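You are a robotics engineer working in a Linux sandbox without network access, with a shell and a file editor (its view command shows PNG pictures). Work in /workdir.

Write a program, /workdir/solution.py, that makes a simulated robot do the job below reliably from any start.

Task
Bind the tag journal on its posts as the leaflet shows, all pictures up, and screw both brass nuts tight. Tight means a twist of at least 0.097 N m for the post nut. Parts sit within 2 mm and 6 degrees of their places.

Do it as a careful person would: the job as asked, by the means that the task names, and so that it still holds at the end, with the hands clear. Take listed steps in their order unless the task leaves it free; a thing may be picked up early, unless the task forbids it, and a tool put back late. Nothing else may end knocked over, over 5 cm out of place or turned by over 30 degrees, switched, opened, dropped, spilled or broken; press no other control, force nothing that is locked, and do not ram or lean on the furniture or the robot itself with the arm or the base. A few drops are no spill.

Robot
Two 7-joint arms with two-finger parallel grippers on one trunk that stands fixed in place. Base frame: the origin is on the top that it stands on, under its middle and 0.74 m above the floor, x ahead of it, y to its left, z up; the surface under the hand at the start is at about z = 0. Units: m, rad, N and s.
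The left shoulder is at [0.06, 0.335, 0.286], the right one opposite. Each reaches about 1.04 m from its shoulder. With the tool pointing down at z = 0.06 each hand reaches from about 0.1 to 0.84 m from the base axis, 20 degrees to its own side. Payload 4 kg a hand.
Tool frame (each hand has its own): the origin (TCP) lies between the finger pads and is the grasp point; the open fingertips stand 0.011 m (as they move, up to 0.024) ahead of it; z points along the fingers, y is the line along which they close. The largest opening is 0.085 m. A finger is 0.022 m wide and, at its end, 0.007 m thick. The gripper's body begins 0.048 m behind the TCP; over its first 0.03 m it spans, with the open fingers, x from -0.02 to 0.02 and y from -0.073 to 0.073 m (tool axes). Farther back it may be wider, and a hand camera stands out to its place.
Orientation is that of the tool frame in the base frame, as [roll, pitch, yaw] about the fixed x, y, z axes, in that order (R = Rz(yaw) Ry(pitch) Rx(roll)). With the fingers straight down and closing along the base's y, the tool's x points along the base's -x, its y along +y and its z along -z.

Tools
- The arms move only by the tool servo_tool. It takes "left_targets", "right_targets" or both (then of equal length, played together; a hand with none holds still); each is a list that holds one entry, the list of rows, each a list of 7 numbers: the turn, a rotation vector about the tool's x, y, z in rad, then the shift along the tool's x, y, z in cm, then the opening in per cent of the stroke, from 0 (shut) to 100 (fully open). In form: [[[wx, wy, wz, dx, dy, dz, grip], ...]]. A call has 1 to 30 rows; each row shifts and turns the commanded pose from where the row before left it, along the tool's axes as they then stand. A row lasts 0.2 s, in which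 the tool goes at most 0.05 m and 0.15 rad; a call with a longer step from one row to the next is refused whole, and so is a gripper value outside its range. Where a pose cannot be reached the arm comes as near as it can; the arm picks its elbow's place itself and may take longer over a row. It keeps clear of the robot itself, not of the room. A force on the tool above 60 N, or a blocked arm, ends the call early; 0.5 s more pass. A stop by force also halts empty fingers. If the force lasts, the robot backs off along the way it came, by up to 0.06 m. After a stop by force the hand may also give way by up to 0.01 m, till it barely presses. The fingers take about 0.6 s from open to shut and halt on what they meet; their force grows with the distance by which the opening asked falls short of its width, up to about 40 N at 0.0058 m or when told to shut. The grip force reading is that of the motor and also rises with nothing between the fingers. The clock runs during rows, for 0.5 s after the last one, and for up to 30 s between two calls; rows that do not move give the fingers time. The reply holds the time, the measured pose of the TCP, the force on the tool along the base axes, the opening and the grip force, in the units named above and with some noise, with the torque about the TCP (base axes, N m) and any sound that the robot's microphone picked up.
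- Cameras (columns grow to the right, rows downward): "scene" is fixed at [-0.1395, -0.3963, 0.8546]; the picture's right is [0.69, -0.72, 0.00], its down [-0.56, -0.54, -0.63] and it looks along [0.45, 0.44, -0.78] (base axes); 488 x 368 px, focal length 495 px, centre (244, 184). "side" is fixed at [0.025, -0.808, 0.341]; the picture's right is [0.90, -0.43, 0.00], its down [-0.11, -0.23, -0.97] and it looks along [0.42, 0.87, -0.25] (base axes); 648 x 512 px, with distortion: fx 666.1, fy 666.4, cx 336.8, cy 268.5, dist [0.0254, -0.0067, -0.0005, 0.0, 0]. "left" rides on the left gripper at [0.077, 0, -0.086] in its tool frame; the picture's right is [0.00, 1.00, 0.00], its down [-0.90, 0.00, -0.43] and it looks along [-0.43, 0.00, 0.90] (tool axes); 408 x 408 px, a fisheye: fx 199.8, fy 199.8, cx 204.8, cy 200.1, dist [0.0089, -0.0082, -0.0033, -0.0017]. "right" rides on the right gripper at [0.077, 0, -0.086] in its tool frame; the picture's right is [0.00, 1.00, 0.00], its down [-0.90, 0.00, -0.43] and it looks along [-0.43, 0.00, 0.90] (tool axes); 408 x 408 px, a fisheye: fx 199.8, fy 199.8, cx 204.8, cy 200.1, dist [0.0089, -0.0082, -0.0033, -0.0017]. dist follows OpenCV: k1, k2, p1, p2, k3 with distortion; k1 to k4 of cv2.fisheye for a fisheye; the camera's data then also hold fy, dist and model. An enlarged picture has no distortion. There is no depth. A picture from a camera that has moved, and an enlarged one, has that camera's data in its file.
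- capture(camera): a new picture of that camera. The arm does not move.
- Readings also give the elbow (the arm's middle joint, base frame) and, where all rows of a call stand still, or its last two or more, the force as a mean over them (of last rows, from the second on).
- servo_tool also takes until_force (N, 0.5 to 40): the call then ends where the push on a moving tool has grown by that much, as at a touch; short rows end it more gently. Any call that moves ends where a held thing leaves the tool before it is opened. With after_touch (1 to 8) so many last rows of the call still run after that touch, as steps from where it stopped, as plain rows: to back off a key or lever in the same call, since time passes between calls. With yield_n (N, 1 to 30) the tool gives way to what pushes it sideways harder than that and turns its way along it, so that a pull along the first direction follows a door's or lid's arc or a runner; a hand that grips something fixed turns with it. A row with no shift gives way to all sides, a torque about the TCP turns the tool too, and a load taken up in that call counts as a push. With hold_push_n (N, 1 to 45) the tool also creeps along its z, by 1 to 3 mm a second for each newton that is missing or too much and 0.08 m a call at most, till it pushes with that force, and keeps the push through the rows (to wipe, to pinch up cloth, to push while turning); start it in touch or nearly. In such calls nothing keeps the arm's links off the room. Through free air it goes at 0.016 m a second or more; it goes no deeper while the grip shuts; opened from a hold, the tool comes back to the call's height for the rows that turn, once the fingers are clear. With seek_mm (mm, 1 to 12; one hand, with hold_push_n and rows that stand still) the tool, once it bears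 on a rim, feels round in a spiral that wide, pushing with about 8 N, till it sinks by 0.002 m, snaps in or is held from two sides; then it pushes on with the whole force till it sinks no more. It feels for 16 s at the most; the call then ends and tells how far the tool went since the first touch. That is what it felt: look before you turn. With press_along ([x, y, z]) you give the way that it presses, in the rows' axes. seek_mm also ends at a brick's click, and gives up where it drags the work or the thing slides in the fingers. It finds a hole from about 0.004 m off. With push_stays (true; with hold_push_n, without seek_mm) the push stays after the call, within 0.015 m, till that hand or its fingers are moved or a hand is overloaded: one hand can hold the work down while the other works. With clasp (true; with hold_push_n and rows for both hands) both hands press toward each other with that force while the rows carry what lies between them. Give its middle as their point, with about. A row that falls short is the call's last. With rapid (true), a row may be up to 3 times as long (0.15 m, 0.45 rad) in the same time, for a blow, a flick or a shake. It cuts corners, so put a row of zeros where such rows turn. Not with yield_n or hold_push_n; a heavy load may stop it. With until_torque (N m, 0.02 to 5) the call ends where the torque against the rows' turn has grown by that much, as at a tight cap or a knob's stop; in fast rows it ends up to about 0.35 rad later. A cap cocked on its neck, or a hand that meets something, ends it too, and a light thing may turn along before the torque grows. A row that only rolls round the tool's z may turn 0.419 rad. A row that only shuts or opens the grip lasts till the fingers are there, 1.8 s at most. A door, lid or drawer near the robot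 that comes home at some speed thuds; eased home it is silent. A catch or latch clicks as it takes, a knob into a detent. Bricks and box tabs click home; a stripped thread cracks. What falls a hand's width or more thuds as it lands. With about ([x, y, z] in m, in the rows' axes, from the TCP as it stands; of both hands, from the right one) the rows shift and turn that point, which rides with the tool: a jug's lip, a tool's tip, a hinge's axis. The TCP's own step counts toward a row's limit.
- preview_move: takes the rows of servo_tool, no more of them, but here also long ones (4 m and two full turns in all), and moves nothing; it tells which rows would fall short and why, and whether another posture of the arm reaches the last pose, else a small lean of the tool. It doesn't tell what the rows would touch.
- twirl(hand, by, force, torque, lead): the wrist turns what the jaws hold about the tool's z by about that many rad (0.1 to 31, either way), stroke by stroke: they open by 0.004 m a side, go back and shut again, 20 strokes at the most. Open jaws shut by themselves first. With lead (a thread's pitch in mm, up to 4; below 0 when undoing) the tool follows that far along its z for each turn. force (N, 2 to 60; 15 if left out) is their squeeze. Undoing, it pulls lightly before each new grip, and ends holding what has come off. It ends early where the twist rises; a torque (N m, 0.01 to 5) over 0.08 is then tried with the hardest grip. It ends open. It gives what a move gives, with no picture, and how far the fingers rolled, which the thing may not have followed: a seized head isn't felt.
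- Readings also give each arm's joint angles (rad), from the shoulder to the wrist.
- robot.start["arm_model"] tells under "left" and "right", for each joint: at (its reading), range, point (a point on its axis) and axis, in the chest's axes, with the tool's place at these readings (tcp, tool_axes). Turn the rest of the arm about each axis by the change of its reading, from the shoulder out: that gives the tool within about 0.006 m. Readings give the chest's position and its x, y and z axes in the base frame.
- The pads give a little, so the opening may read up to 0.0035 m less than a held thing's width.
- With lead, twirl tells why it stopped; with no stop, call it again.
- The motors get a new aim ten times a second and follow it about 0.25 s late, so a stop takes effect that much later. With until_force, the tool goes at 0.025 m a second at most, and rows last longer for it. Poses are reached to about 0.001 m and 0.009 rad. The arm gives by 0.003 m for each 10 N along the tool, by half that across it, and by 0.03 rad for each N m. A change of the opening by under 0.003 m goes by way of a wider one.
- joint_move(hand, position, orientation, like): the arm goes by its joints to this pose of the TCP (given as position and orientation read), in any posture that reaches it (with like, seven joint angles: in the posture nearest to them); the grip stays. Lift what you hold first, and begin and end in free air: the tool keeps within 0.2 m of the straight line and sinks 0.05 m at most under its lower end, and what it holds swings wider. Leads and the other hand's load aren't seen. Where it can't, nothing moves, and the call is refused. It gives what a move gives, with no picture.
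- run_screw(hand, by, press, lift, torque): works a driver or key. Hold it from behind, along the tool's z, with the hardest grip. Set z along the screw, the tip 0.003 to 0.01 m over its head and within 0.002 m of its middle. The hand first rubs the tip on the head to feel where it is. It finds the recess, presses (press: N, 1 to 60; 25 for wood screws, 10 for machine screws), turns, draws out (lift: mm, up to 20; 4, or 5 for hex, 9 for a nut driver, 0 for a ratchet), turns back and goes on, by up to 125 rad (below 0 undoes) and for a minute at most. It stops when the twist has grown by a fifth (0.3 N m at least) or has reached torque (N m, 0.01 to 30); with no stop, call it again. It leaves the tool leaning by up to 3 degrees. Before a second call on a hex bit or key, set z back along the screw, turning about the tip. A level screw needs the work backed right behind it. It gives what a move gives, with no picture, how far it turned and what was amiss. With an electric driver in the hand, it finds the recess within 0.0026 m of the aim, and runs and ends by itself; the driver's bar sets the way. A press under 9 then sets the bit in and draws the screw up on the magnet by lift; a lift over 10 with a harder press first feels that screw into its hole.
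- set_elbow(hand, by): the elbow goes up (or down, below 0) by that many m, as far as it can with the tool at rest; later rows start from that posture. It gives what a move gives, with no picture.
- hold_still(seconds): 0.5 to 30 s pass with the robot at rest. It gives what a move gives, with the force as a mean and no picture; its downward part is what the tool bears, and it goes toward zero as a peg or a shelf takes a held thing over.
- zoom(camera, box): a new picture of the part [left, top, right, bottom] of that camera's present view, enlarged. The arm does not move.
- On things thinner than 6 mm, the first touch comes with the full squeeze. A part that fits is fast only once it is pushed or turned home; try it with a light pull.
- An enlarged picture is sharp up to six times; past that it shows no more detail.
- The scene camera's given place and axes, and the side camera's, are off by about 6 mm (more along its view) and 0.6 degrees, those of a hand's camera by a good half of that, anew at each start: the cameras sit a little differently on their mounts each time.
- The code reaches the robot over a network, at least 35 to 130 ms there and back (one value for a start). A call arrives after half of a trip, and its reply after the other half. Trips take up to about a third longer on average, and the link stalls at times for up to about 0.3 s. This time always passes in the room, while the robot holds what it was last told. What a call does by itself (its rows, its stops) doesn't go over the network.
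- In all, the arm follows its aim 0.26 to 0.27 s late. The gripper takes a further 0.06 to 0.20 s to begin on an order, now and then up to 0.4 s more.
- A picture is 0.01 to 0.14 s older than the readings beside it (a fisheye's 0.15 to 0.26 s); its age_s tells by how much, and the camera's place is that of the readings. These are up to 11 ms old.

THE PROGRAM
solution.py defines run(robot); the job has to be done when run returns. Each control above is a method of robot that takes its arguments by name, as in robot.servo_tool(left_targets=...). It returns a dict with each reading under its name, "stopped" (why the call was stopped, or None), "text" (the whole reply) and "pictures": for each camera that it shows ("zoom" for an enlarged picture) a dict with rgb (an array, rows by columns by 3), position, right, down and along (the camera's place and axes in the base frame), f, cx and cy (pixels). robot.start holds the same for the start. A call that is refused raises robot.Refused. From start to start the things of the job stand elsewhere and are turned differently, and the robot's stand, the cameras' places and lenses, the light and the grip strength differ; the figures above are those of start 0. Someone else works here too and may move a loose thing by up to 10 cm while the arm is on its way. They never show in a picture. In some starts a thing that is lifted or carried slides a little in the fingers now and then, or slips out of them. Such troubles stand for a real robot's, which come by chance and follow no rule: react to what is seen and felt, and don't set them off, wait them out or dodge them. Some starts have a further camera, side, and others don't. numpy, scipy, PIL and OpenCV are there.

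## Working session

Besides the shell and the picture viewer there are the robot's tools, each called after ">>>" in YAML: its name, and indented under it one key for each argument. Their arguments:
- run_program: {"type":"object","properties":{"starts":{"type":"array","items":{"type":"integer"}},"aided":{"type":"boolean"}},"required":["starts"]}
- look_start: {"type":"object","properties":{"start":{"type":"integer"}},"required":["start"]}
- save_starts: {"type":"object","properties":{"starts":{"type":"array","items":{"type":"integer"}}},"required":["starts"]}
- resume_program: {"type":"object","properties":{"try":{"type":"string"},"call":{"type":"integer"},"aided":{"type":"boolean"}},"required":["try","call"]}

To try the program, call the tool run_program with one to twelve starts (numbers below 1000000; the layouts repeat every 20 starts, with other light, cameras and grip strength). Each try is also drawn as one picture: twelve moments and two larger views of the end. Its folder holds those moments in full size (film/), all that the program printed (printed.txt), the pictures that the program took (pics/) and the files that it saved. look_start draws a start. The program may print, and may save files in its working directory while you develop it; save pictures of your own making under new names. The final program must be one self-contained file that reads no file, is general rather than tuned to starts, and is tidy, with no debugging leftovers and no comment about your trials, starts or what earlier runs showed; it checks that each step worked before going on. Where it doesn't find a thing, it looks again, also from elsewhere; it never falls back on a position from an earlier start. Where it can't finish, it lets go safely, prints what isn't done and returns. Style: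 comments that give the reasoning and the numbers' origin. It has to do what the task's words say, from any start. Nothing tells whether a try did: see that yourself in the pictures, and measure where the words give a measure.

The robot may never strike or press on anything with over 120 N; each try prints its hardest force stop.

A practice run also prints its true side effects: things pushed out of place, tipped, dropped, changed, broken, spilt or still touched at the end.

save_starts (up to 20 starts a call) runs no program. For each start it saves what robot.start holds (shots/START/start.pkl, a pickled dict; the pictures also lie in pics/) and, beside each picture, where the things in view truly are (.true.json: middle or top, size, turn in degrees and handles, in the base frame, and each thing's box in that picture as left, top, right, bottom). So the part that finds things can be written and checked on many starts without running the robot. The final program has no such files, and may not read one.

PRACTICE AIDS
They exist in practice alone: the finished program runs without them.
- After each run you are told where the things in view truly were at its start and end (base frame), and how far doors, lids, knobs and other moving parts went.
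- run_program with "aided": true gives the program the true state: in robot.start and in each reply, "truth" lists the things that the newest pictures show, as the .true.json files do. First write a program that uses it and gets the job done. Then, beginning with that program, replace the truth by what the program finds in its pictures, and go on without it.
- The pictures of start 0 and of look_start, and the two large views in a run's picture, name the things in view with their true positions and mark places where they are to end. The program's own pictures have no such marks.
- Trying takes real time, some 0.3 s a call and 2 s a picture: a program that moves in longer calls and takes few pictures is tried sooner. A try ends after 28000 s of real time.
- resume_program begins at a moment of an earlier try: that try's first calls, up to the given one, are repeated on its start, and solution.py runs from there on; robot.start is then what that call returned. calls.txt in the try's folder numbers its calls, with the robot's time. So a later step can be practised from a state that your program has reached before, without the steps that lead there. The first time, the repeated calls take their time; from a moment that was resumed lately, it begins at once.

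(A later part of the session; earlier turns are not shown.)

>>> run_program:
  starts: [0,3,10,7,15,14]
  aided: true

```text
start 0: the program crashed; ended at 21 s after 9 calls; force stops 0; side effects: none; picture: runs/007_start0/film.png
truly, at the start (base frame, m): page block middle [0.268, 0.195, 0.019], turned -89.0 degrees; spacer strip middle [0.268, -0.15, 0.018], turned -90.0 degrees; page block middle [0.388, 0.342, 0.019], turned -89.0 degrees; spacer strip middle [0.268, -0.196, 0.018], turned -90.0 degrees; page block middle [0.264, 0.338, 0.019], turned -89.0 degrees; spacer strip middle [0.268, -0.242, 0.018], turned -90.0 degrees; page block middle [0.392, 0.198, 0.019], turned -89.0 degrees; spacer strip middle [0.267, -0.288, 0.018], turned -90.0 degrees; front cover middle [0.39, -0.197, 0.018], turned -90.0 degrees; leather strip middle [0.267, -0.334, 0.018], turned -90.0 degrees; post nut middle [0.104, -0.124, 0.007], turned -103.0 degrees; post nut middle [0.211, -0.244, 0.015], turned 148.0 degrees; leaflet middle [0.599, 0.039, 0.133], turned -91.0 degrees; spacer board middle [0.328, -0.242, 0.008], turned -90.0 degrees; back cover middle [0.295, -0.005, 0.048], turned -90.0 degrees; page board middle [0.328, 0.269, 0.008], turned -89.0 degrees
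truly, at the end (base frame, m): page block middle [0.268, 0.195, 0.019], turned -89.0 degrees; spacer strip middle [0.268, -0.15, 0.018], turned -90.0 degrees; page block middle [0.388, 0.342, 0.019], turned -89.0 degrees; spacer strip middle [0.268, -0.196, 0.018], turned -90.0 degrees; page block middle [0.264, 0.338, 0.019], turned -89.0 degrees; spacer strip middle [0.268, -0.242, 0.018], turned -90.0 degrees; page block middle [0.392, 0.198, 0.019], turned -89.0 degrees; spacer strip middle [0.267, -0.288, 0.018], turned -90.0 degrees; front cover middle [0.39, -0.197, 0.018], turned -90.0 degrees; leather strip middle [0.267, -0.334, 0.018], turned -90.0 degrees; post nut middle [0.104, -0.124, 0.007], turned -103.0 degrees; post nut middle [0.211, -0.244, 0.015], turned 148.0 degrees; back cover middle [0.295, -0.005, 0.048], turned -90.0 degrees; binding jig middle [0.295, -0.005, 0.014], turned -90.0 degrees; spacer board middle [0.328, -0.242, 0.008], turned -90.0 degrees; page board middle [0.328, 0.269, 0.008], turned -89.0 degrees
left 0.044 (np.float64(1.2862223127788965), np.float64(-0.07703573346888704)) [0.26940248 0.31905638 0.29930222]
right 0.55 (np.float64(1.2602444568417481), np.float64(0.6671408919283911)) [ 0.26969852 -0.1697171   0.29958816]
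Traceback (most recent call last):
  File "solution.py", line 641, in run
    arm.travel(pose); print(arm.name, arm.reaches(pose), arm.roll, arm.posture(arm.pose)[2:], (arm.pose - pose)[:3, 3] * 1e3)
    ~~~~~~~~~~^^^^^^
  File "solution.py", line 228, in travel
    self.arrive([pose for a, b in zip(corners, corners[1:]) if not np.allclose(a, b)
    ~~~~~~~~~~~^^^^^^^^^^^^^^^^^^^^^^^^^^^^^^^^^^^^^^^^^^^^^^^^^^^^^^^^^^^^^^^^^^^^^
  File "solution.py", line 210, in arrive
    raise Trouble(f"the {self.name} arm fell short of its goal")
<run_path>.Trouble: the left arm fell short of its goal

start 3: the program ran to its end; ended at 42 s after 22 calls; force stops 0; side effects: none; picture: runs/007_start3/film.png
truly, at the start (base frame, m): page block middle [0.221, 0.406, 0.019], turned -88.0 degrees; spacer strip middle [0.218, 0.044, 0.018], turned -93.0 degrees; page block middle [0.339, 0.555, 0.019], turned -88.0 degrees; spacer strip middle [0.216, -0.002, 0.018], turned -93.0 degrees; page block middle [0.215, 0.55, 0.019], turned -88.0 degrees; spacer strip middle [0.214, -0.048, 0.018], turned -93.0 degrees; page block middle [0.345, 0.411, 0.019], turned -88.0 degrees; spacer strip middle [0.212, -0.094, 0.018], turned -93.0 degrees; front cover middle [0.338, -0.009, 0.018], turned -93.0 degrees; leather strip middle [0.21, -0.14, 0.018], turned -93.0 degrees; post nut middle [0.412, 0.251, 0.007], turned -124.0 degrees; post nut middle [0.327, -0.227, 0.01], turned -11.0 degrees; spacer board middle [0.274, -0.051, 0.008], turned -93.0 degrees; page board middle [0.28, 0.481, 0.008], turned -88.0 degrees; back cover middle [0.245, 0.195, 0.048], turned -90.0 degrees; leaflet middle [0.553, 0.305, 0.133], turned -91.0 degrees
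truly, at the end (base frame, m): page block middle [0.221, 0.406, 0.019], turned -88.0 degrees; spacer strip middle [0.218, 0.044, 0.018], turned -93.0 degrees; page block middle [0.339, 0.555, 0.019], turned -88.0 degrees; spacer strip middle [0.216, -0.002, 0.018], turned -93.0 degrees; page block middle [0.215, 0.55, 0.019], turned -88.0 degrees; spacer strip middle [0.214, -0.048, 0.018], turned -93.0 degrees; page block middle [0.345, 0.411, 0.019], turned -88.0 degrees; spacer strip middle [0.212, -0.094, 0.018], turned -93.0 degrees; front cover middle [0.338, -0.009, 0.018], turned -93.0 degrees; leather strip middle [0.21, -0.14, 0.018], turned -93.0 degrees; post nut middle [0.412, 0.251, 0.007], turned -124.0 degrees; post nut middle [0.327, -0.227, 0.01], turned -11.0 degrees; back cover middle [0.245, 0.195, 0.048], turned -90.0 degrees; binding jig middle [0.245, 0.195, 0.014], turned -90.0 degrees; spacer board middle [0.274, -0.051, 0.008], turned -93.0 degrees; leaflet middle [0.553, 0.305, 0.133], turned -91.0 degrees
left -0.099 (np.float64(1.2840879864568562), np.float64(-0.06710489795805114)) [0.27084467 0.31966918 0.29945079]
right 0.698 (np.float64(1.2589230030271805), np.float64(0.6657840734721725)) [ 0.26951395 -0.16982922  0.2988234 ]
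left True -0.768 (np.float64(0.5550984418854122), np.float64(-0.7358452663591355)) [ 0.1446693   0.86917692 -0.44921332]
left False 0.264 (np.float64(0.17576040499199702), np.float64(0.9973740992553519)) [-0.00796115  0.35383199  0.38274397]
left True 0.311 (np.float64(0.7956510212249959), np.float64(0.5453737358425645)) [ 0.4446693   0.14220019 -0.16257427]
left True 0.829 (np.float64(0.5593836273657836), np.float64(1.0394066364049073)) [-0.8553307   0.06917692 -0.04921332]
right True 1.269 (np.float64(1.046468701939475), np.float64(1.2789093698972263)) [1.41395322 0.57078021 0.32340495]
right True 0.897 (np.float64(0.510730899744901), np.float64(0.8726984952109539)) [1.27613472 1.23296171 0.65536224]
right True -0.119 (np.float64(1.4657945793909317), np.float64(-0.2823940500259196)) [ 0.31395322  0.99775693 -0.089956  ]
right True -0.103 (np.float64(1.0026058530721136), np.float64(-0.353217969029635)) [0.91395322 0.47078021 1.32340495]

start 10: the program ran to its end; ended at 43 s after 22 calls; force stops 0; side effects: none; picture: runs/007_start10/film.png
truly, at the start (base frame, m): page block middle [0.217, 0.247, 0.019], turned -85.0 degrees; spacer strip middle [0.22, -0.118, 0.018], turned -90.0 degrees; page block middle [0.329, 0.401, 0.019], turned -85.0 degrees; spacer strip middle [0.22, -0.164, 0.018], turned -90.0 degrees; page block middle [0.205, 0.391, 0.019], turned -85.0 degrees; spacer strip middle [0.22, -0.21, 0.018], turned -90.0 degrees; page block middle [0.341, 0.257, 0.019], turned -85.0 degrees; spacer strip middle [0.22, -0.256, 0.018], turned -90.0 degrees; front cover middle [0.342, -0.165, 0.018], turned -90.0 degrees; leather strip middle [0.22, -0.302, 0.018], turned -90.0 degrees; post nut middle [0.123, -0.222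, 0.007], turned 148.0 degrees; post nut middle [0.204, -0.065, 0.007], turned -18.0 degrees; leaflet middle [0.548, 0.003, 0.133], turned -92.0 degrees; spacer board middle [0.28, -0.21, 0.008], turned -90.0 degrees; page board middle [0.273, 0.325, 0.008], turned -85.0 degrees; back cover middle [0.245, 0.045, 0.048], turned -90.0 degrees
truly, at the end (base frame, m): page block middle [0.217, 0.247, 0.019], turned -85.0 degrees; spacer strip middle [0.22, -0.118, 0.018], turned -90.0 degrees; page block middle [0.329, 0.401, 0.019], turned -85.0 degrees; spacer strip middle [0.22, -0.164, 0.018], turned -90.0 degrees; page block middle [0.205, 0.391, 0.019], turned -85.0 degrees; spacer strip middle [0.22, -0.21, 0.018], turned -90.0 degrees; page block middle [0.341, 0.257, 0.019], turned -85.0 degrees; spacer strip middle [0.22, -0.256, 0.018], turned -90.0 degrees; front cover middle [0.342, -0.165, 0.018], turned -90.0 degrees; leather strip middle [0.22, -0.302, 0.018], turned -90.0 degrees; post nut middle [0.123, -0.222, 0.007], turned 148.0 degrees; post nut middle [0.204, -0.065, 0.007], turned -18.0 degrees; back cover middle [0.245, 0.045, 0.048], turned -90.0 degrees; binding jig middle [0.245, 0.045, 0.014], turned -90.0 degrees; spacer board middle [0.28, -0.21, 0.008], turned -90.0 degrees; leaflet middle [0.548, 0.003, 0.133], turned -92.0 degrees
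left 0.454 (np.float64(1.2921778517165896), np.float64(-0.07275158371396682)) [0.27063331 0.32010646 0.30104049]
right 0.545 (np.float64(1.263012828281355), np.float64(0.6682418071160422)) [ 0.27061804 -0.1697381   0.30071613]
left True -0.07 (np.float64(0.6718829654823162), np.float64(-1.0809482524664722)) [ 0.6333132  -0.69353542  0.04049382]
left False 0.897 (np.float64(0.18248110219079064), np.float64(-1.018157302690553)) [0.42609219 0.37858708 1.47245111]
left True 1.105 (np.float64(0.9904964581596357), np.float64(0.3839729648672639)) [ 0.6333132  -0.82051215  1.02713287]
left True 1.33 (np.float64(0.6595860552177704), np.float64(0.6170147113678938)) [ 0.4333132   0.70646458 -0.15950618]
right True 1.705 (np.float64(0.7883071326276584), np.float64(1.1803601926969727)) [ 0.41803816 -1.13809577  0.31613418]
right True 1.571 (np.float64(0.29219831189457995), np.float64(1.0113715624237503)) [-0.61978034 -0.37591427  0.64809147]
right True 0.286 (np.float64(1.1340804752956337), np.float64(-0.34018276705990425)) [ 0.41803816 -0.11111904  0.60277323]
right True 0.351 (np.float64(0.7585731066298799), np.float64(-0.49342308486646)) [ 0.11803816 -0.33809577  0.81613418]

start 7: the program ran to its end; ended at 46 s after 23 calls; force stops 0; side effects: none; picture: runs/007_start7/film.png
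truly, at the start (base frame, m): page block middle [0.222, 0.261, 0.019], turned -90.0 degrees; spacer strip middle [0.217, -0.044, 0.018], turned -91.0 degrees; page block middle [0.346, 0.404, 0.019], turned -90.0 degrees; spacer strip middle [0.216, -0.09, 0.018], turned -91.0 degrees; page block middle [0.223, 0.405, 0.019], turned -90.0 degrees; spacer strip middle [0.216, -0.136, 0.018], turned -91.0 degrees; page block middle [0.346, 0.26, 0.019], turned -90.0 degrees; spacer strip middle [0.215, -0.182, 0.018], turned -91.0 degrees; front cover middle [0.338, -0.092, 0.018], turned -91.0 degrees; leather strip middle [0.215, -0.228, 0.018], turned -91.0 degrees; post nut middle [0.136, 0.036, 0.007], turned 117.0 degrees; post nut middle [0.389, -0.035, 0.015], turned 90.0 degrees; leaflet middle [0.554, 0.126, 0.133], turned -91.0 degrees; spacer board middle [0.276, -0.137, 0.008], turned -91.0 degrees; page board middle [0.284, 0.333, 0.008], turned -90.0 degrees; back cover middle [0.245, 0.095, 0.048], turned -90.0 degrees
truly, at the end (base frame, m): page block middle [0.222, 0.261, 0.019], turned -90.0 degrees; spacer strip middle [0.217, -0.044, 0.018], turned -91.0 degrees; page block middle [0.346, 0.404, 0.019], turned -90.0 degrees; spacer strip middle [0.216, -0.09, 0.018], turned -91.0 degrees; page block middle [0.223, 0.405, 0.019], turned -90.0 degrees; spacer strip middle [0.216, -0.136, 0.018], turned -91.0 degrees; page block middle [0.346, 0.26, 0.019], turned -90.0 degrees; spacer strip middle [0.215, -0.182, 0.018], turned -91.0 degrees; front cover middle [0.338, -0.092, 0.018], turned -91.0 degrees; leather strip middle [0.215, -0.228, 0.018], turned -91.0 degrees; post nut middle [0.136, 0.036, 0.007], turned 117.0 degrees; post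 nut middle [0.389, -0.035, 0.015], turned 90.0 degrees; back cover middle [0.245, 0.095, 0.048], turned -90.0 degrees; binding jig middle [0.245, 0.095, 0.014], turned -90.0 degrees; spacer board middle [0.276, -0.137, 0.008], turned -91.0 degrees; page board middle [0.284, 0.333, 0.008], turned -90.0 degrees
left -0.419 (np.float64(1.283430853994715), np.float64(-0.06654662386149332)) [0.27057545 0.32074405 0.2991781 ]
right 0.627 (np.float64(1.2507500180577722), np.float64(0.6650390982796379)) [ 0.26972552 -0.17077576  0.29883355]
left True -0.822 (np.float64(0.613477728869236), np.float64(-1.0076587182793184)) [-0.72454771 -0.95595138 -1.7219041 ]
left False -1.023 (np.float64(0.14249845370460915), np.float64(-0.774440187794442)) [-0.77551486  0.71864327 -0.08994681]
left True -0.023 (np.float64(0.9173652427771039), np.float64(0.42066276127579744)) [-0.12454771  0.21707189 -0.23526505]
left True 0.176 (np.float64(0.6142286895212774), np.float64(0.7128631920820071)) [-0.02454771  0.14404862  0.1780959 ]
right True 1.438 (np.float64(0.8590724717524155), np.float64(1.226583076387883)) [ 0.32551777  2.02424446 -0.66645302]
right True 1.227 (np.float64(0.35624803720590664), np.float64(0.9593273348148567)) [-0.41230072 -0.21357403  0.16550427]
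right True 0.061 (np.float64(1.2234545288211285), np.float64(-0.3207939506807163)) [ 1.52551777 -0.34877881  1.02018604]
right True 0.068 (np.float64(0.8301817070251108), np.float64(-0.4400670513645995)) [ 0.72551777 -0.87575554  1.03354698]

start 15: the program crashed; ended at 19 s after 8 calls; force stops 0; side effects: none; picture: runs/007_start15/film.png
truly, at the start (base frame, m): page block middle [0.274, 0.265, 0.019], turned -88.0 degrees; spacer strip middle [0.27, -0.068, 0.018], turned -90.0 degrees; page block middle [0.392, 0.414, 0.019], turned -88.0 degrees; spacer strip middle [0.27, -0.114, 0.018], turned -90.0 degrees; page block middle [0.269, 0.409, 0.019], turned -88.0 degrees; spacer strip middle [0.27, -0.16, 0.018], turned -90.0 degrees; page block middle [0.398, 0.27, 0.019], turned -88.0 degrees; spacer strip middle [0.27, -0.206, 0.018], turned -90.0 degrees; front cover middle [0.392, -0.115, 0.018], turned -90.0 degrees; leather strip middle [0.27, -0.252, 0.018], turned -90.0 degrees; post nut middle [0.157, -0.345, 0.01], turned 176.0 degrees; post nut middle [0.449, -0.041, 0.015], turned -85.0 degrees; leaflet middle [0.592, 0.02, 0.133], turned -92.0 degrees; back cover middle [0.295, 0.095, 0.048], turned -90.0 degrees; spacer board middle [0.33, -0.16, 0.008], turned -90.0 degrees; binding jig middle [0.295, 0.095, 0.014], turned -90.0 degrees
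truly, at the end (base frame, m): page block middle [0.274, 0.265, 0.019], turned -88.0 degrees; spacer strip middle [0.27, -0.068, 0.018], turned -90.0 degrees; page block middle [0.392, 0.414, 0.019], turned -88.0 degrees; spacer strip middle [0.27, -0.114, 0.018], turned -90.0 degrees; page block middle [0.269, 0.409, 0.019], turned -88.0 degrees; spacer strip middle [0.27, -0.16, 0.018], turned -90.0 degrees; page block middle [0.398, 0.27, 0.019], turned -88.0 degrees; spacer strip middle [0.27, -0.206, 0.018], turned -90.0 degrees; front cover middle [0.392, -0.115, 0.018], turned -90.0 degrees; leather strip middle [0.27, -0.252, 0.018], turned -90.0 degrees; post nut middle [0.157, -0.345, 0.01], turned 176.0 degrees; post nut middle [0.449, -0.041, 0.015], turned -85.0 degrees; page board middle [0.333, 0.34, 0.008], turned -88.0 degrees; back cover middle [0.295, 0.095, 0.048], turned -90.0 degrees; binding jig middle [0.295, 0.095, 0.014], turned -90.0 degrees
left 0.834 (np.float64(1.2860313338553857), np.float64(-0.06618774097536068)) [0.26964841 0.32036978 0.29972249]
right 0.648 (np.float64(1.2540846143943667), np.float64(0.6644334084999606)) [ 0.26990631 -0.17114422  0.29949507]
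Traceback (most recent call last):
  File "solution.py", line 636, in run
    other.park()
    ~~~~~~~~~~^^
  File "solution.py", line 244, in park
    self.travel(frame([0.23, 0.53 * self.side, 0.42], hand_axes(0.0)))
    ~~~~~~~~~~~^^^^^^^^^^^^^^^^^^^^^^^^^^^^^^^^^^^^^^^^^^^^^^^^^^^^^^^
  File "solution.py", line 228, in travel
    self.arrive([pose for a, b in zip(corners, corners[1:]) if not np.allclose(a, b)
    ~~~~~~~~~~~^^^^^^^^^^^^^^^^^^^^^^^^^^^^^^^^^^^^^^^^^^^^^^^^^^^^^^^^^^^^^^^^^^^^^
  File "solution.py", line 210, in arrive
    raise Trouble(f"the {self.name} arm fell short of its goal")
<run_path>.Trouble: the right arm fell short of its goal

start 14: the program ran to its end; ended at 42 s after 22 calls; force stops 0; side effects: none; picture: runs/007_start14/film.png
truly, at the start (base frame, m): page block middle [0.27, 0.363, 0.019], turned -92.0 degrees; spacer strip middle [0.27, 0.032, 0.018], turned -90.0 degrees; page block middle [0.398, 0.503, 0.019], turned -92.0 degrees; spacer strip middle [0.27, -0.014, 0.018], turned -90.0 degrees; page block middle [0.274, 0.507, 0.019], turned -92.0 degrees; spacer strip middle [0.27, -0.06, 0.018], turned -90.0 degrees; page block middle [0.394, 0.359, 0.019], turned -92.0 degrees; spacer strip middle [0.27, -0.106, 0.018], turned -90.0 degrees; front cover middle [0.392, -0.015, 0.018], turned -90.0 degrees; leather strip middle [0.27, -0.152, 0.018], turned -90.0 degrees; post nut middle [0.215, -0.131, 0.015], turned 84.0 degrees; post nut middle [0.17, -0.184, 0.007], turned -22.0 degrees; spacer board middle [0.33, -0.06, 0.008], turned -90.0 degrees; page board middle [0.334, 0.433, 0.008], turned -92.0 degrees; back cover middle [0.295, 0.195, 0.048], turned -90.0 degrees; leaflet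 middle [0.592, 0.174, 0.133], turned -93.0 degrees
truly, at the end (base frame, m): page block middle [0.27, 0.363, 0.019], turned -92.0 degrees; spacer strip middle [0.27, 0.032, 0.018], turned -90.0 degrees; page block middle [0.398, 0.503, 0.019], turned -92.0 degrees; spacer strip middle [0.27, -0.014, 0.018], turned -90.0 degrees; page block middle [0.274, 0.507, 0.019], turned -92.0 degrees; spacer strip middle [0.27, -0.06, 0.018], turned -90.0 degrees; page block middle [0.394, 0.359, 0.019], turned -92.0 degrees; spacer strip middle [0.27, -0.106, 0.018], turned -90.0 degrees; front cover middle [0.392, -0.015, 0.018], turned -90.0 degrees; leather strip middle [0.27, -0.152, 0.018], turned -90.0 degrees; post nut middle [0.215, -0.131, 0.015], turned 84.0 degrees; post nut middle [0.17, -0.184, 0.007], turned -22.0 degrees; back cover middle [0.295, 0.195, 0.048], turned -90.0 degrees; binding jig middle [0.295, 0.195, 0.014], turned -90.0 degrees; spacer board middle [0.33, -0.06, 0.008], turned -90.0 degrees; leaflet middle [0.592, 0.174, 0.133], turned -93.0 degrees
left -0.347 (np.float64(1.287251744003836), np.float64(-0.08207595430276737)) [0.27015232 0.31972764 0.29923657]
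right 0.665 (np.float64(1.2542070075265466), np.float64(0.6690150330944938)) [ 0.26965634 -0.17015     0.29845048]
left True -0.394 (np.float64(0.5854185626100497), np.float64(-0.6069577764305631)) [-0.04768204  0.22763709 -1.66343193]
left False 1.04 (np.float64(0.21095182628860548), np.float64(1.3032388862013031)) [-0.23203865 -0.37008809 -0.93147464]
left True 0.613 (np.float64(0.8156024403925214), np.float64(0.6498301821299871)) [ 0.45231796  0.50066036 -0.87679287]
left True 1.087 (np.float64(0.5909409413131608), np.float64(1.1234877750136998)) [-0.14768204  0.42763709 -0.06343193]
right True 1.204 (np.float64(1.0736896624366585), np.float64(1.2032747664007895)) [-0.54365548  0.04999693 -0.14951895]
right True 0.798 (np.float64(0.5081039260937803), np.float64(0.7339226188534431)) [-0.88147397  0.01217844  0.38243834]
right True -0.197 (np.float64(1.517024655751227), np.float64(-0.3516618146752558)) [-1.04365548  0.67697366  0.4371201 ]
right True -0.183 (np.float64(1.039605349643984), np.float64(-0.4364735876629118)) [-0.64365548  0.84999693  0.65048105]
```

```bash
cd /workdir; cat runs/007_start0/calls.txt runs/007_start15/calls.txt; python3 -c "
import cv2,numpy as np
a=[cv2.imread(f'runs/007_start{i}/film.png') for i in (0,15)]
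cv2.imwrite('dev/v1.png',np.vstack([x[400:] for x in a]))"
```

```text
1 6.2 s servo_tool
2 6.2 s capture
3 12.6 s servo_tool
4 12.6 s capture
5 15.4 s servo_tool
6 18.3 s servo_tool
7 19.3 s servo_tool
8 20.3 s servo_tool
9 21.2 s servo_tool
1 6.2 s servo_tool
2 6.3 s capture
3 12.5 s servo_tool
4 12.6 s capture
5 15.5 s servo_tool
6 16.5 s servo_tool
7 17.5 s servo_tool
8 18.5 s servo_tool
```

View /workdir/dev/v1.png

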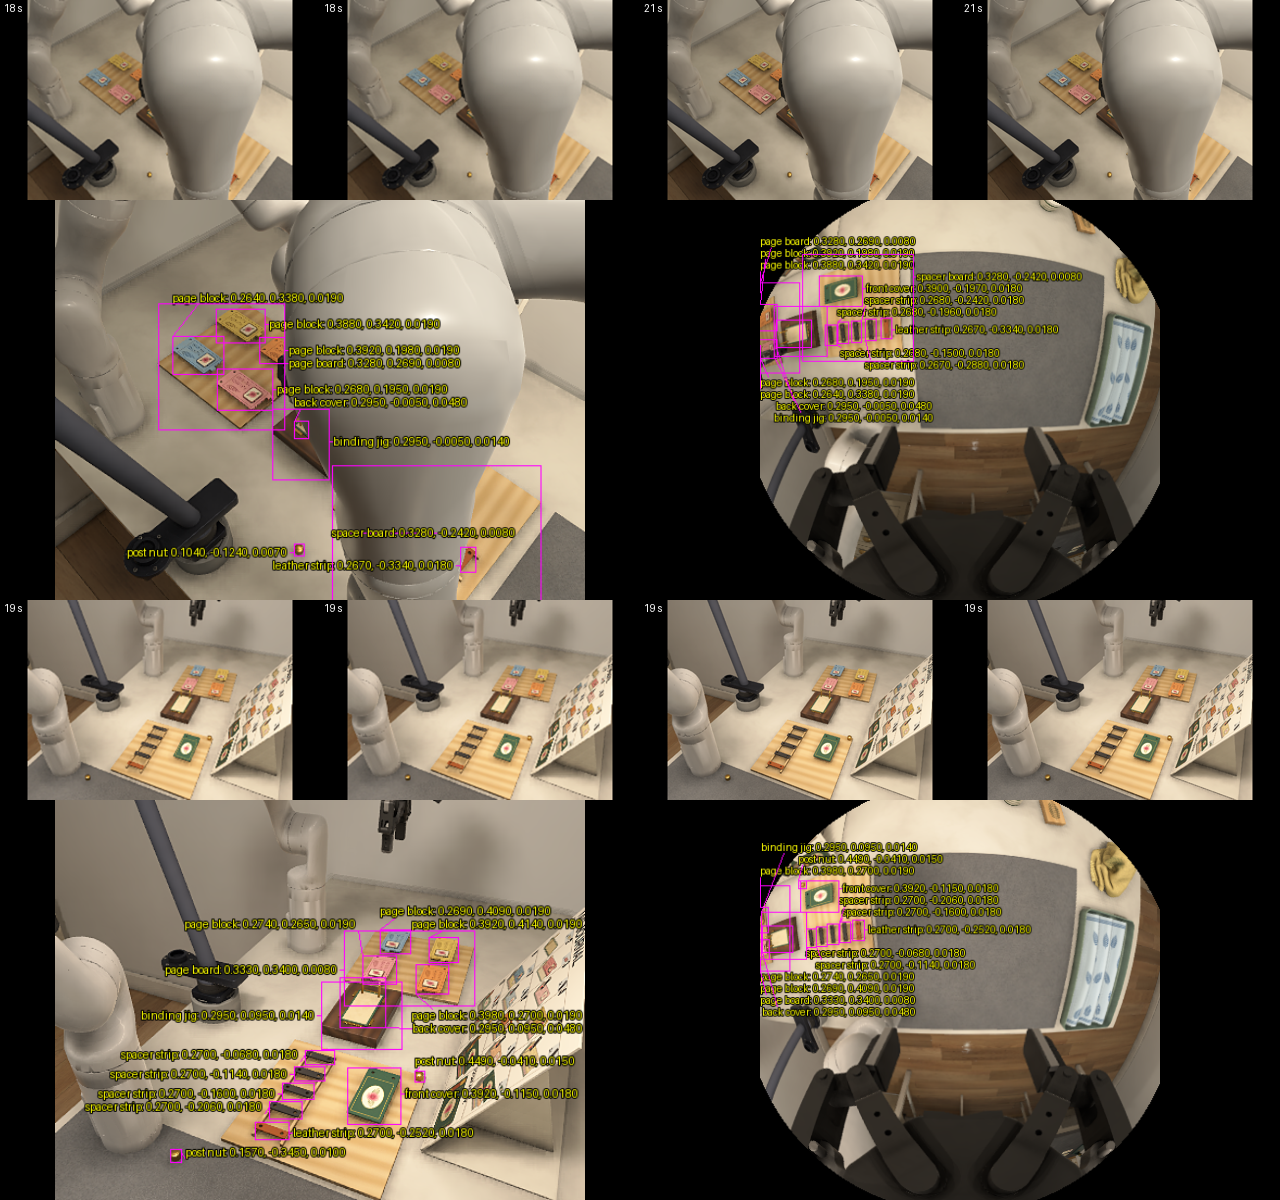

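```bash
cd /workdir/dev; ls -la . src; cat build.py; cat src/a_head.py
```

```text
.:
total 10128
drwxr-xr-x 3 agent agent    4096 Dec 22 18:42 .
drwxr-xr-x 7 agent agent    4096 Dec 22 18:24 ..
-rw-r--r-- 1 agent agent    1775 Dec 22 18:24 base.py
-rw-r--r-- 1 agent agent     264 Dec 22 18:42 build.py
-rw-r--r-- 1 agent agent     943 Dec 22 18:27 cam.py
-rw-r--r-- 1 agent agent    2186 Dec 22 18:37 col.py
-rw-r--r-- 1 agent agent    2224 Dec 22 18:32 edge0.py
-rw-r--r-- 1 agent agent   29501 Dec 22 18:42 lib.py
-rw-r--r-- 1 agent agent     337 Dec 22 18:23 load.py
-rw-r--r-- 1 agent agent 3356146 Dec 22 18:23 m1.png
-rw-r--r-- 1 agent agent     659 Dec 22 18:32 m1.py
-rw-r--r-- 1 agent agent 2272089 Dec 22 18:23 m2.png
-rw-r--r-- 1 agent agent    1521 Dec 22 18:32 m2.py
-rw-r--r-- 1 agent agent     742 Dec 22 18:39 m3.py
-rw-r--r-- 1 agent agent     832 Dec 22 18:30 mont.py
drwxr-xr-x 2 agent agent    4096 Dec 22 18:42 src
-rw-r--r-- 1 agent agent    1137 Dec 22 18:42 t_survey.py
-rw-r--r-- 1 agent agent 1761803 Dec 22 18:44 v1.png
-rw-r--r-- 1 agent agent 2880525 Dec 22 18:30 v2.png

src:
total 48
drwxr-xr-x 2 agent agent  4096 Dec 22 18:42 .
drwxr-xr-x 3 agent agent  4096 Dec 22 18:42 ..
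-rw-r--r-- 1 agent agent  2343 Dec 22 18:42 a_head.py
-rw-r--r-- 1 agent agent  9284 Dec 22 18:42 b_robot.py
-rw-r--r-- 1 agent agent  5008 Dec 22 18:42 c_view.py
-rw-r--r-- 1 agent agent 12866 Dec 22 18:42 d_shape.py
import sys,glob
parts=sorted(glob.glob('/workdir/dev/src/[a-z]_*.py'))
src=''.join(open(f).read() for f in parts)
open('/workdir/dev/lib.py','w').write(src)
tail=''.join('\n\n'+open(f).read() for f in sys.argv[1:])
open('/workdir/solution.py','w').write(src+tail)
"""Bind the tag journal: stack its parts on the two posts and screw the cap nuts tight.

Everything is found with the two hand cameras. Each of them is first calibrated on the
back cover, because a hole leaves only 0.5 mm round its post. Every part is then looked
at before it is gripped, again in the fingers over the posts, and once more on the stack.
Units are m, rad and N; a pose is a 4 x 4 matrix in the base frame.
"""
from dataclasses import dataclass

import cv2
import numpy as np
from scipy.ndimage import gaussian_filter1d
from scipy.optimize import least_squares
from scipy.spatial.transform import Rotation

MM = 0.001
UP = np.array([0.0, 0.0, 1.0])


class Trouble(Exception):
    """A step did not work; whoever catches this looks again and decides what follows."""


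# ------------------------------------------------------------------------------ geometry

def frame(position=(0, 0, 0), axes=np.eye(3)):
    pose = np.eye(4)
    pose[:3, :3], pose[:3, 3] = axes, position
    return pose


def turn(axis, angle):
    return Rotation.from_euler(axis, angle).as_matrix()


def apply(pose, points):
    return np.asarray(points) @ pose[:3, :3].T + pose[:3, 3]


def inverse(pose):
    return frame(-pose[:3, :3].T @ pose[:3, 3], pose[:3, :3].T)


def shifted(pose, by):
    return frame(pose[:3, 3] + by, pose[:3, :3])


def nudged(pose, change):
    """The pose after a shift (first three numbers) and a turn, both along its own axes."""
    return pose @ frame(change[:3], Rotation.from_rotvec(change[3:6]).as_matrix())


def turn_between(a, b):
    return Rotation.from_matrix(a[:3, :3].T @ b[:3, :3]).as_rotvec()


def distance(a, b):
    return float(np.linalg.norm(a[:3, 3] - b[:3, 3]))


def wrapped(angle):
    return (angle + np.pi) % (2 * np.pi) - np.pi


def yaw_of(pose):
    return float(np.arctan2(pose[1, 0], pose[0, 0]))


def tilt_of(pose):
    return float(np.arccos(np.clip(pose[2, 2], -1, 1)))


def levelled(pose):
    return frame(pose[:3, 3], turn("z", yaw_of(pose)))


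def hand_axes(heading, lean=0.0):
    """Fingers down, camera toward the heading; a lean above 0 swings the camera upward."""
    return turn("z", heading) @ np.diag([1.0, -1.0, -1.0]) @ turn("y", lean)


def box_distance(points, low, high):
    return np.linalg.norm(np.maximum(np.maximum(low - points, points - high), 0), axis=-1)
```

```bash
cd /workdir/dev; cat src/b_robot.py; cat t_survey.py
```

```text
# ----------------------------------------------------------------------------- the robot

# Link lengths and the shoulder's place, from the arm model in robot.start.
SHOULDER = np.array([0.06, 0.335, 0.286])
UPPER_ARM, FOREARM, WRIST_TO_TCP = 0.421, 0.314, 0.3095
# The elbow's stop and the stretched arm keep the wrist 0.235 to 0.735 m from the shoulder.
REACH = (0.245, 0.715)
WRIST_BEND = (0.25, 1.95)    # joint 6: singular when straight, at its stop at 2.04
WRIST_ROLL = 2.55            # joint 7 stops at 3.05; the elbow's place is worth up to 0.5
STROKE = 0.085
FINGER_HALF_WIDTH = 0.011
CAMERA = frame([0.0768, 0.0, -0.086],
               turn("y", -0.4447) @ turn("z", np.pi / 2))    # in the tool frame, as given
# Balls (x, y, z, radius in the tool frame) round knuckles, body, camera, boxes and wrist.
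HAND_BALLS = np.array([
    [0, 0.05, -0.05, 0.023], [0, -0.05, -0.05, 0.023], [0, 0, -0.1, 0.04],
    [0.083, 0, -0.098, 0.025], [-0.05, 0, -0.095, 0.032], [0.06, 0.025, -0.155, 0.033],
    [0.06, -0.025, -0.155, 0.033], [0, 0, -0.16, 0.046], [0, 0, -0.21, 0.046],
    [0, 0, -0.26, 0.046], [0, 0, -0.31, 0.05]])
TRAVEL_HEIGHT = 0.118        # TCP height at which the fingertips clear a nut on its post


def finger_length(gap):
    """How far the fingertips stand ahead of the TCP: they swing on 57 mm links (fitted to
    touches on the table; it gives the stated 0.011 m when open and 0.024 m when shut)."""
    return float(np.sqrt(0.05715 ** 2 - (gap / 2 - 0.005) ** 2) - 0.0325)


class Arm:
    """One arm: moves in absolute poses, its readings, and pictures from its camera."""

    def __init__(self, robot, name):
        self.robot, self.name = robot, name
        self.side = 1 if name == "left" else -1
        self.shoulder = SHOULDER * [1, self.side, 1]
        self.lens = robot.start["pictures"][name]
        self.mount = np.zeros(6)     # how the camera truly sits, against its given place
        self.white = None            # the table's colour as this camera sees it
        self.jig = None              # the posts as this arm's own readings place them
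        self.parked = False
        self.opening = 100.0
        # TCP readings and camera places differ by a fixed half millimetre or so; all
        # poses here are in the camera's terms.
        self.offset = robot.start[name + "_position"] - View(self.lens, self).tool[:3, 3]
        self.read(robot.start)
        self.aim = self.pose.copy()

    def read(self, reply):
        axes = Rotation.from_euler("xyz", reply[self.name + "_orientation"]).as_matrix()
        self.pose = frame(reply[self.name + "_position"] - self.offset, axes)
        self.gap = reply[self.name + "_finger_gap"]
        self.roll = self.side * reply[self.name + "_joint angles"][6]
        return reply

    def posture(self, pose):
        """Elbow, wrist, and the wrist's bend and roll at a pose, with the elbow upward."""
        wrist = pose[:3, 3] - WRIST_TO_TCP * pose[:3, 2]
        span = np.linalg.norm(wrist - self.shoulder)
        out = (wrist - self.shoulder) / span
        rise = UP - out * out[2]
        ahead = (UPPER_ARM ** 2 - FOREARM ** 2 + span ** 2) / (2 * span)
        height = np.sqrt(max(UPPER_ARM ** 2 - ahead ** 2, 0))
        elbow = self.shoulder + out * ahead + rise / np.linalg.norm(rise) * height
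        forearm = pose[:3, :3].T @ (wrist - elbow)
        bend = np.arctan2(np.hypot(forearm[0], forearm[1]), forearm[2])
        return elbow, wrist, bend, -np.arctan2(forearm[1], forearm[0])

    def reaches(self, pose):
        _, wrist, bend, roll = self.posture(pose)
        return (REACH[0] < np.linalg.norm(wrist - self.shoulder) < REACH[1]
                and WRIST_BEND[0] < bend < WRIST_BEND[1] and abs(roll) < WRIST_ROLL)

    def follow(self, path, rest=1, **options):
        """Run through the poses, a row each. Returns why the arm stopped early, or None."""
        rows, last = [], self.aim
        for pose in path + path[-1:] * rest:
            step = inverse(last) @ pose
            rows.append([*map(float, turn_between(last, pose)), *map(float, step[:3, 3] * 100),
                         self.opening])
            last = pose
        self.parked = False
        for first in range(0, len(rows), 30):
            targets = {self.name + "_targets": [rows[first:first + 30]]}
            stopped = self.read(self.robot.servo_tool(**targets, **options))["stopped"]
            if stopped:
                self.take_up_aim(path)
                return stopped
        self.aim = last.copy()
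        return None

    def take_up_aim(self, path):
        """After a stop the commanded pose lies on the path, as far along as the tool got."""
        way = path[-1][:3, 3] - self.aim[:3, 3]
        way /= max(np.linalg.norm(way), 1e-9)
        on_line = shifted(self.aim, way * (way @ (self.pose - self.aim)[:3, 3]))
        self.aim = on_line if self.is_at(on_line) else self.pose.copy()

    def is_at(self, pose):
        return distance(self.pose, pose) < 2.5 * MM and \
            np.linalg.norm(turn_between(self.pose, pose)) < 0.015

    def line(self, start, goal, step, spin=0.0):
        """Poses from start to goal, turning by spin about the vertical on the way."""
        rest = turn_between(frame(axes=turn("z", spin)) @ start, goal)
        count = int(max(distance(start, goal) / step, (abs(spin) + np.linalg.norm(rest)) / 0.12))
        return [frame((1 - t) * start[:3, 3] + t * goal[:3, 3],
                      turn("z", t * spin) @ start[:3, :3]
                      @ Rotation.from_rotvec(t * rest).as_matrix())
                for t in np.arange(1, count + 2) / (count + 1)]

    def arrive(self, path):
        """Follow a path through free air and make sure that the tool is at its end."""
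        stopped = self.follow(path)
        if stopped:
            raise Trouble(f"the {self.name} arm was {stopped}")
        for _ in range(3):
            if self.is_at(self.aim):
                # The joints stick within 1 mm of the commanded pose, which cannot be read:
                # the mean of the resting places tells where it truly is.
                error = inverse(self.aim) @ self.pose
                self.aim = nudged(self.aim, 0.2 * np.r_[error[:3, 3], turn_between(np.eye(4), error)])
                return
            self.follow([self.aim])
        self.aim = self.pose.copy()
        raise Trouble(f"the {self.name} arm fell short of its goal")

    def move(self, goal, step=0.015):
        self.arrive(self.line(self.aim, goal, step))

    def feel(self, goal, force, step=2 * MM):
        """Go straight toward a pose until a touch; returns why it stopped early, or None."""
        return self.follow(self.line(self.aim, goal, step), rest=0, until_force=force)

    def travel(self, goal, step=0.04):
        """Go up, across and down to a pose, turning the way that the wrist has room for."""
        start = shifted(self.aim, UP * max(TRAVEL_HEIGHT - self.aim[2, 3], 0))
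        end = shifted(goal, UP * max(TRAVEL_HEIGHT - goal[2, 3], 0))
        spin = wrapped(np.arctan2(end[1, 1], end[0, 1]) - np.arctan2(start[1, 1], start[0, 1]))
        ways = [[self.within_reach(pose) for pose in self.line(start, end, step, angle)]
                for angle in (spin, spin - np.copysign(2 * np.pi, spin))]
        across = min(ways, key=self.roll_needed)
        corners = [self.aim, start] + across + [goal]
        self.arrive([pose for a, b in zip(corners, corners[1:]) if not np.allclose(a, b)
                     for pose in self.line(a, b, 1.2 * step)] or [goal])

    def roll_needed(self, path):
        rolls = np.unwrap([self.posture(pose)[3] for pose in [self.aim] + path])
        return abs(rolls[-1] + 2 * np.pi * round((self.roll - rolls[0]) / (2 * np.pi)))

    def within_reach(self, pose):
        """The pose, pushed outward if it lies too near the shoulder for the elbow's stop."""
        out = self.posture(pose)[1] - self.shoulder
        lack = np.sqrt(max(REACH[0] ** 2 - out[2] ** 2, 0)) / np.hypot(*out[:2]) - 1
        return shifted(pose, out * [1, 1, 0] * max(lack, 0))

    def park(self):
        """Wait high up and to the side, where the other arm can pass underneath."""
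        if not self.parked:
            self.travel(frame([0.23, 0.53 * self.side, 0.42], hand_axes(0.0)))
            self.parked = True

    def set_gap(self, gap):
        self.opening = float(np.clip(gap / STROKE * 100, 0, 100))
        self.follow([self.aim], rest=2)

    def capture(self):
        return View(self.robot.capture(camera=self.name)["pictures"][self.name], self)

    def zoom(self, points):
        """An enlarged picture that just holds these points."""
        height, width = self.lens["rgb"].shape[:2]
        camera = nudged(self.pose @ CAMERA, self.mount)
        pixels = to_pixels(self.lens, apply(inverse(camera), points))
        low, high = pixels.min(axis=0), pixels.max(axis=0)
        half = np.maximum((high - low) / 2, width / 12)     # past six times it shows no more
        box = np.clip(np.r_[(low + high) / 2 - half, (low + high) / 2 + half],
                      [0, 0, 20, 20], [width - 20, height - 20, width, height])
        reply = self.robot.zoom(camera=self.name, box=[int(round(v)) for v in box])
        return View(reply["pictures"]["zoom"], self)


import pickle
def run(robot):
    arms = [Arm(robot, n) for n in ('left', 'right')]
    out = []
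    J = [t for t in robot.start['truth'] if t['name'] == 'back cover'][0]['centre']
    jig = frame([J[0], J[1] + 0.046, 0.029], turn('z', -np.pi / 2))
    for arm, y in zip(arms, (0.32, -0.17)):
        arm.travel(frame([0.27, y, 0.30], hand_axes(0.0)))
        out.append(('survey', arm.name, arm.gap, arm.capture().lens)); print(arm.name, arm.roll, arm.posture(arm.pose)[2:], arm.pose[:3, 3])
    for arm, other in (arms, arms[::-1]):
        other.park()
        side = -arm.side * np.pi / 2
        for heading, lean in ((0, 0), (side / 2, 0.3), (side, -0.25), (side, 0)):
            axes = hand_axes(heading, lean)
            pose = arm.within_reach(frame(apply(jig, JIG.middle) - axes @ [0.03, 0, 0.10], axes))
            arm.travel(pose); print(arm.name, arm.reaches(pose), arm.roll, arm.posture(arm.pose)[2:], (arm.pose - pose)[:3, 3] * 1e3)
            out.append(('cal', arm.name, arm.gap, arm.zoom(apply(jig, JIG.corners(0.0) * [.9, .85, 0] + [.005, 0, 0])).lens))
    pickle.dump((robot.start, out), open('data.pkl', 'wb'))
```

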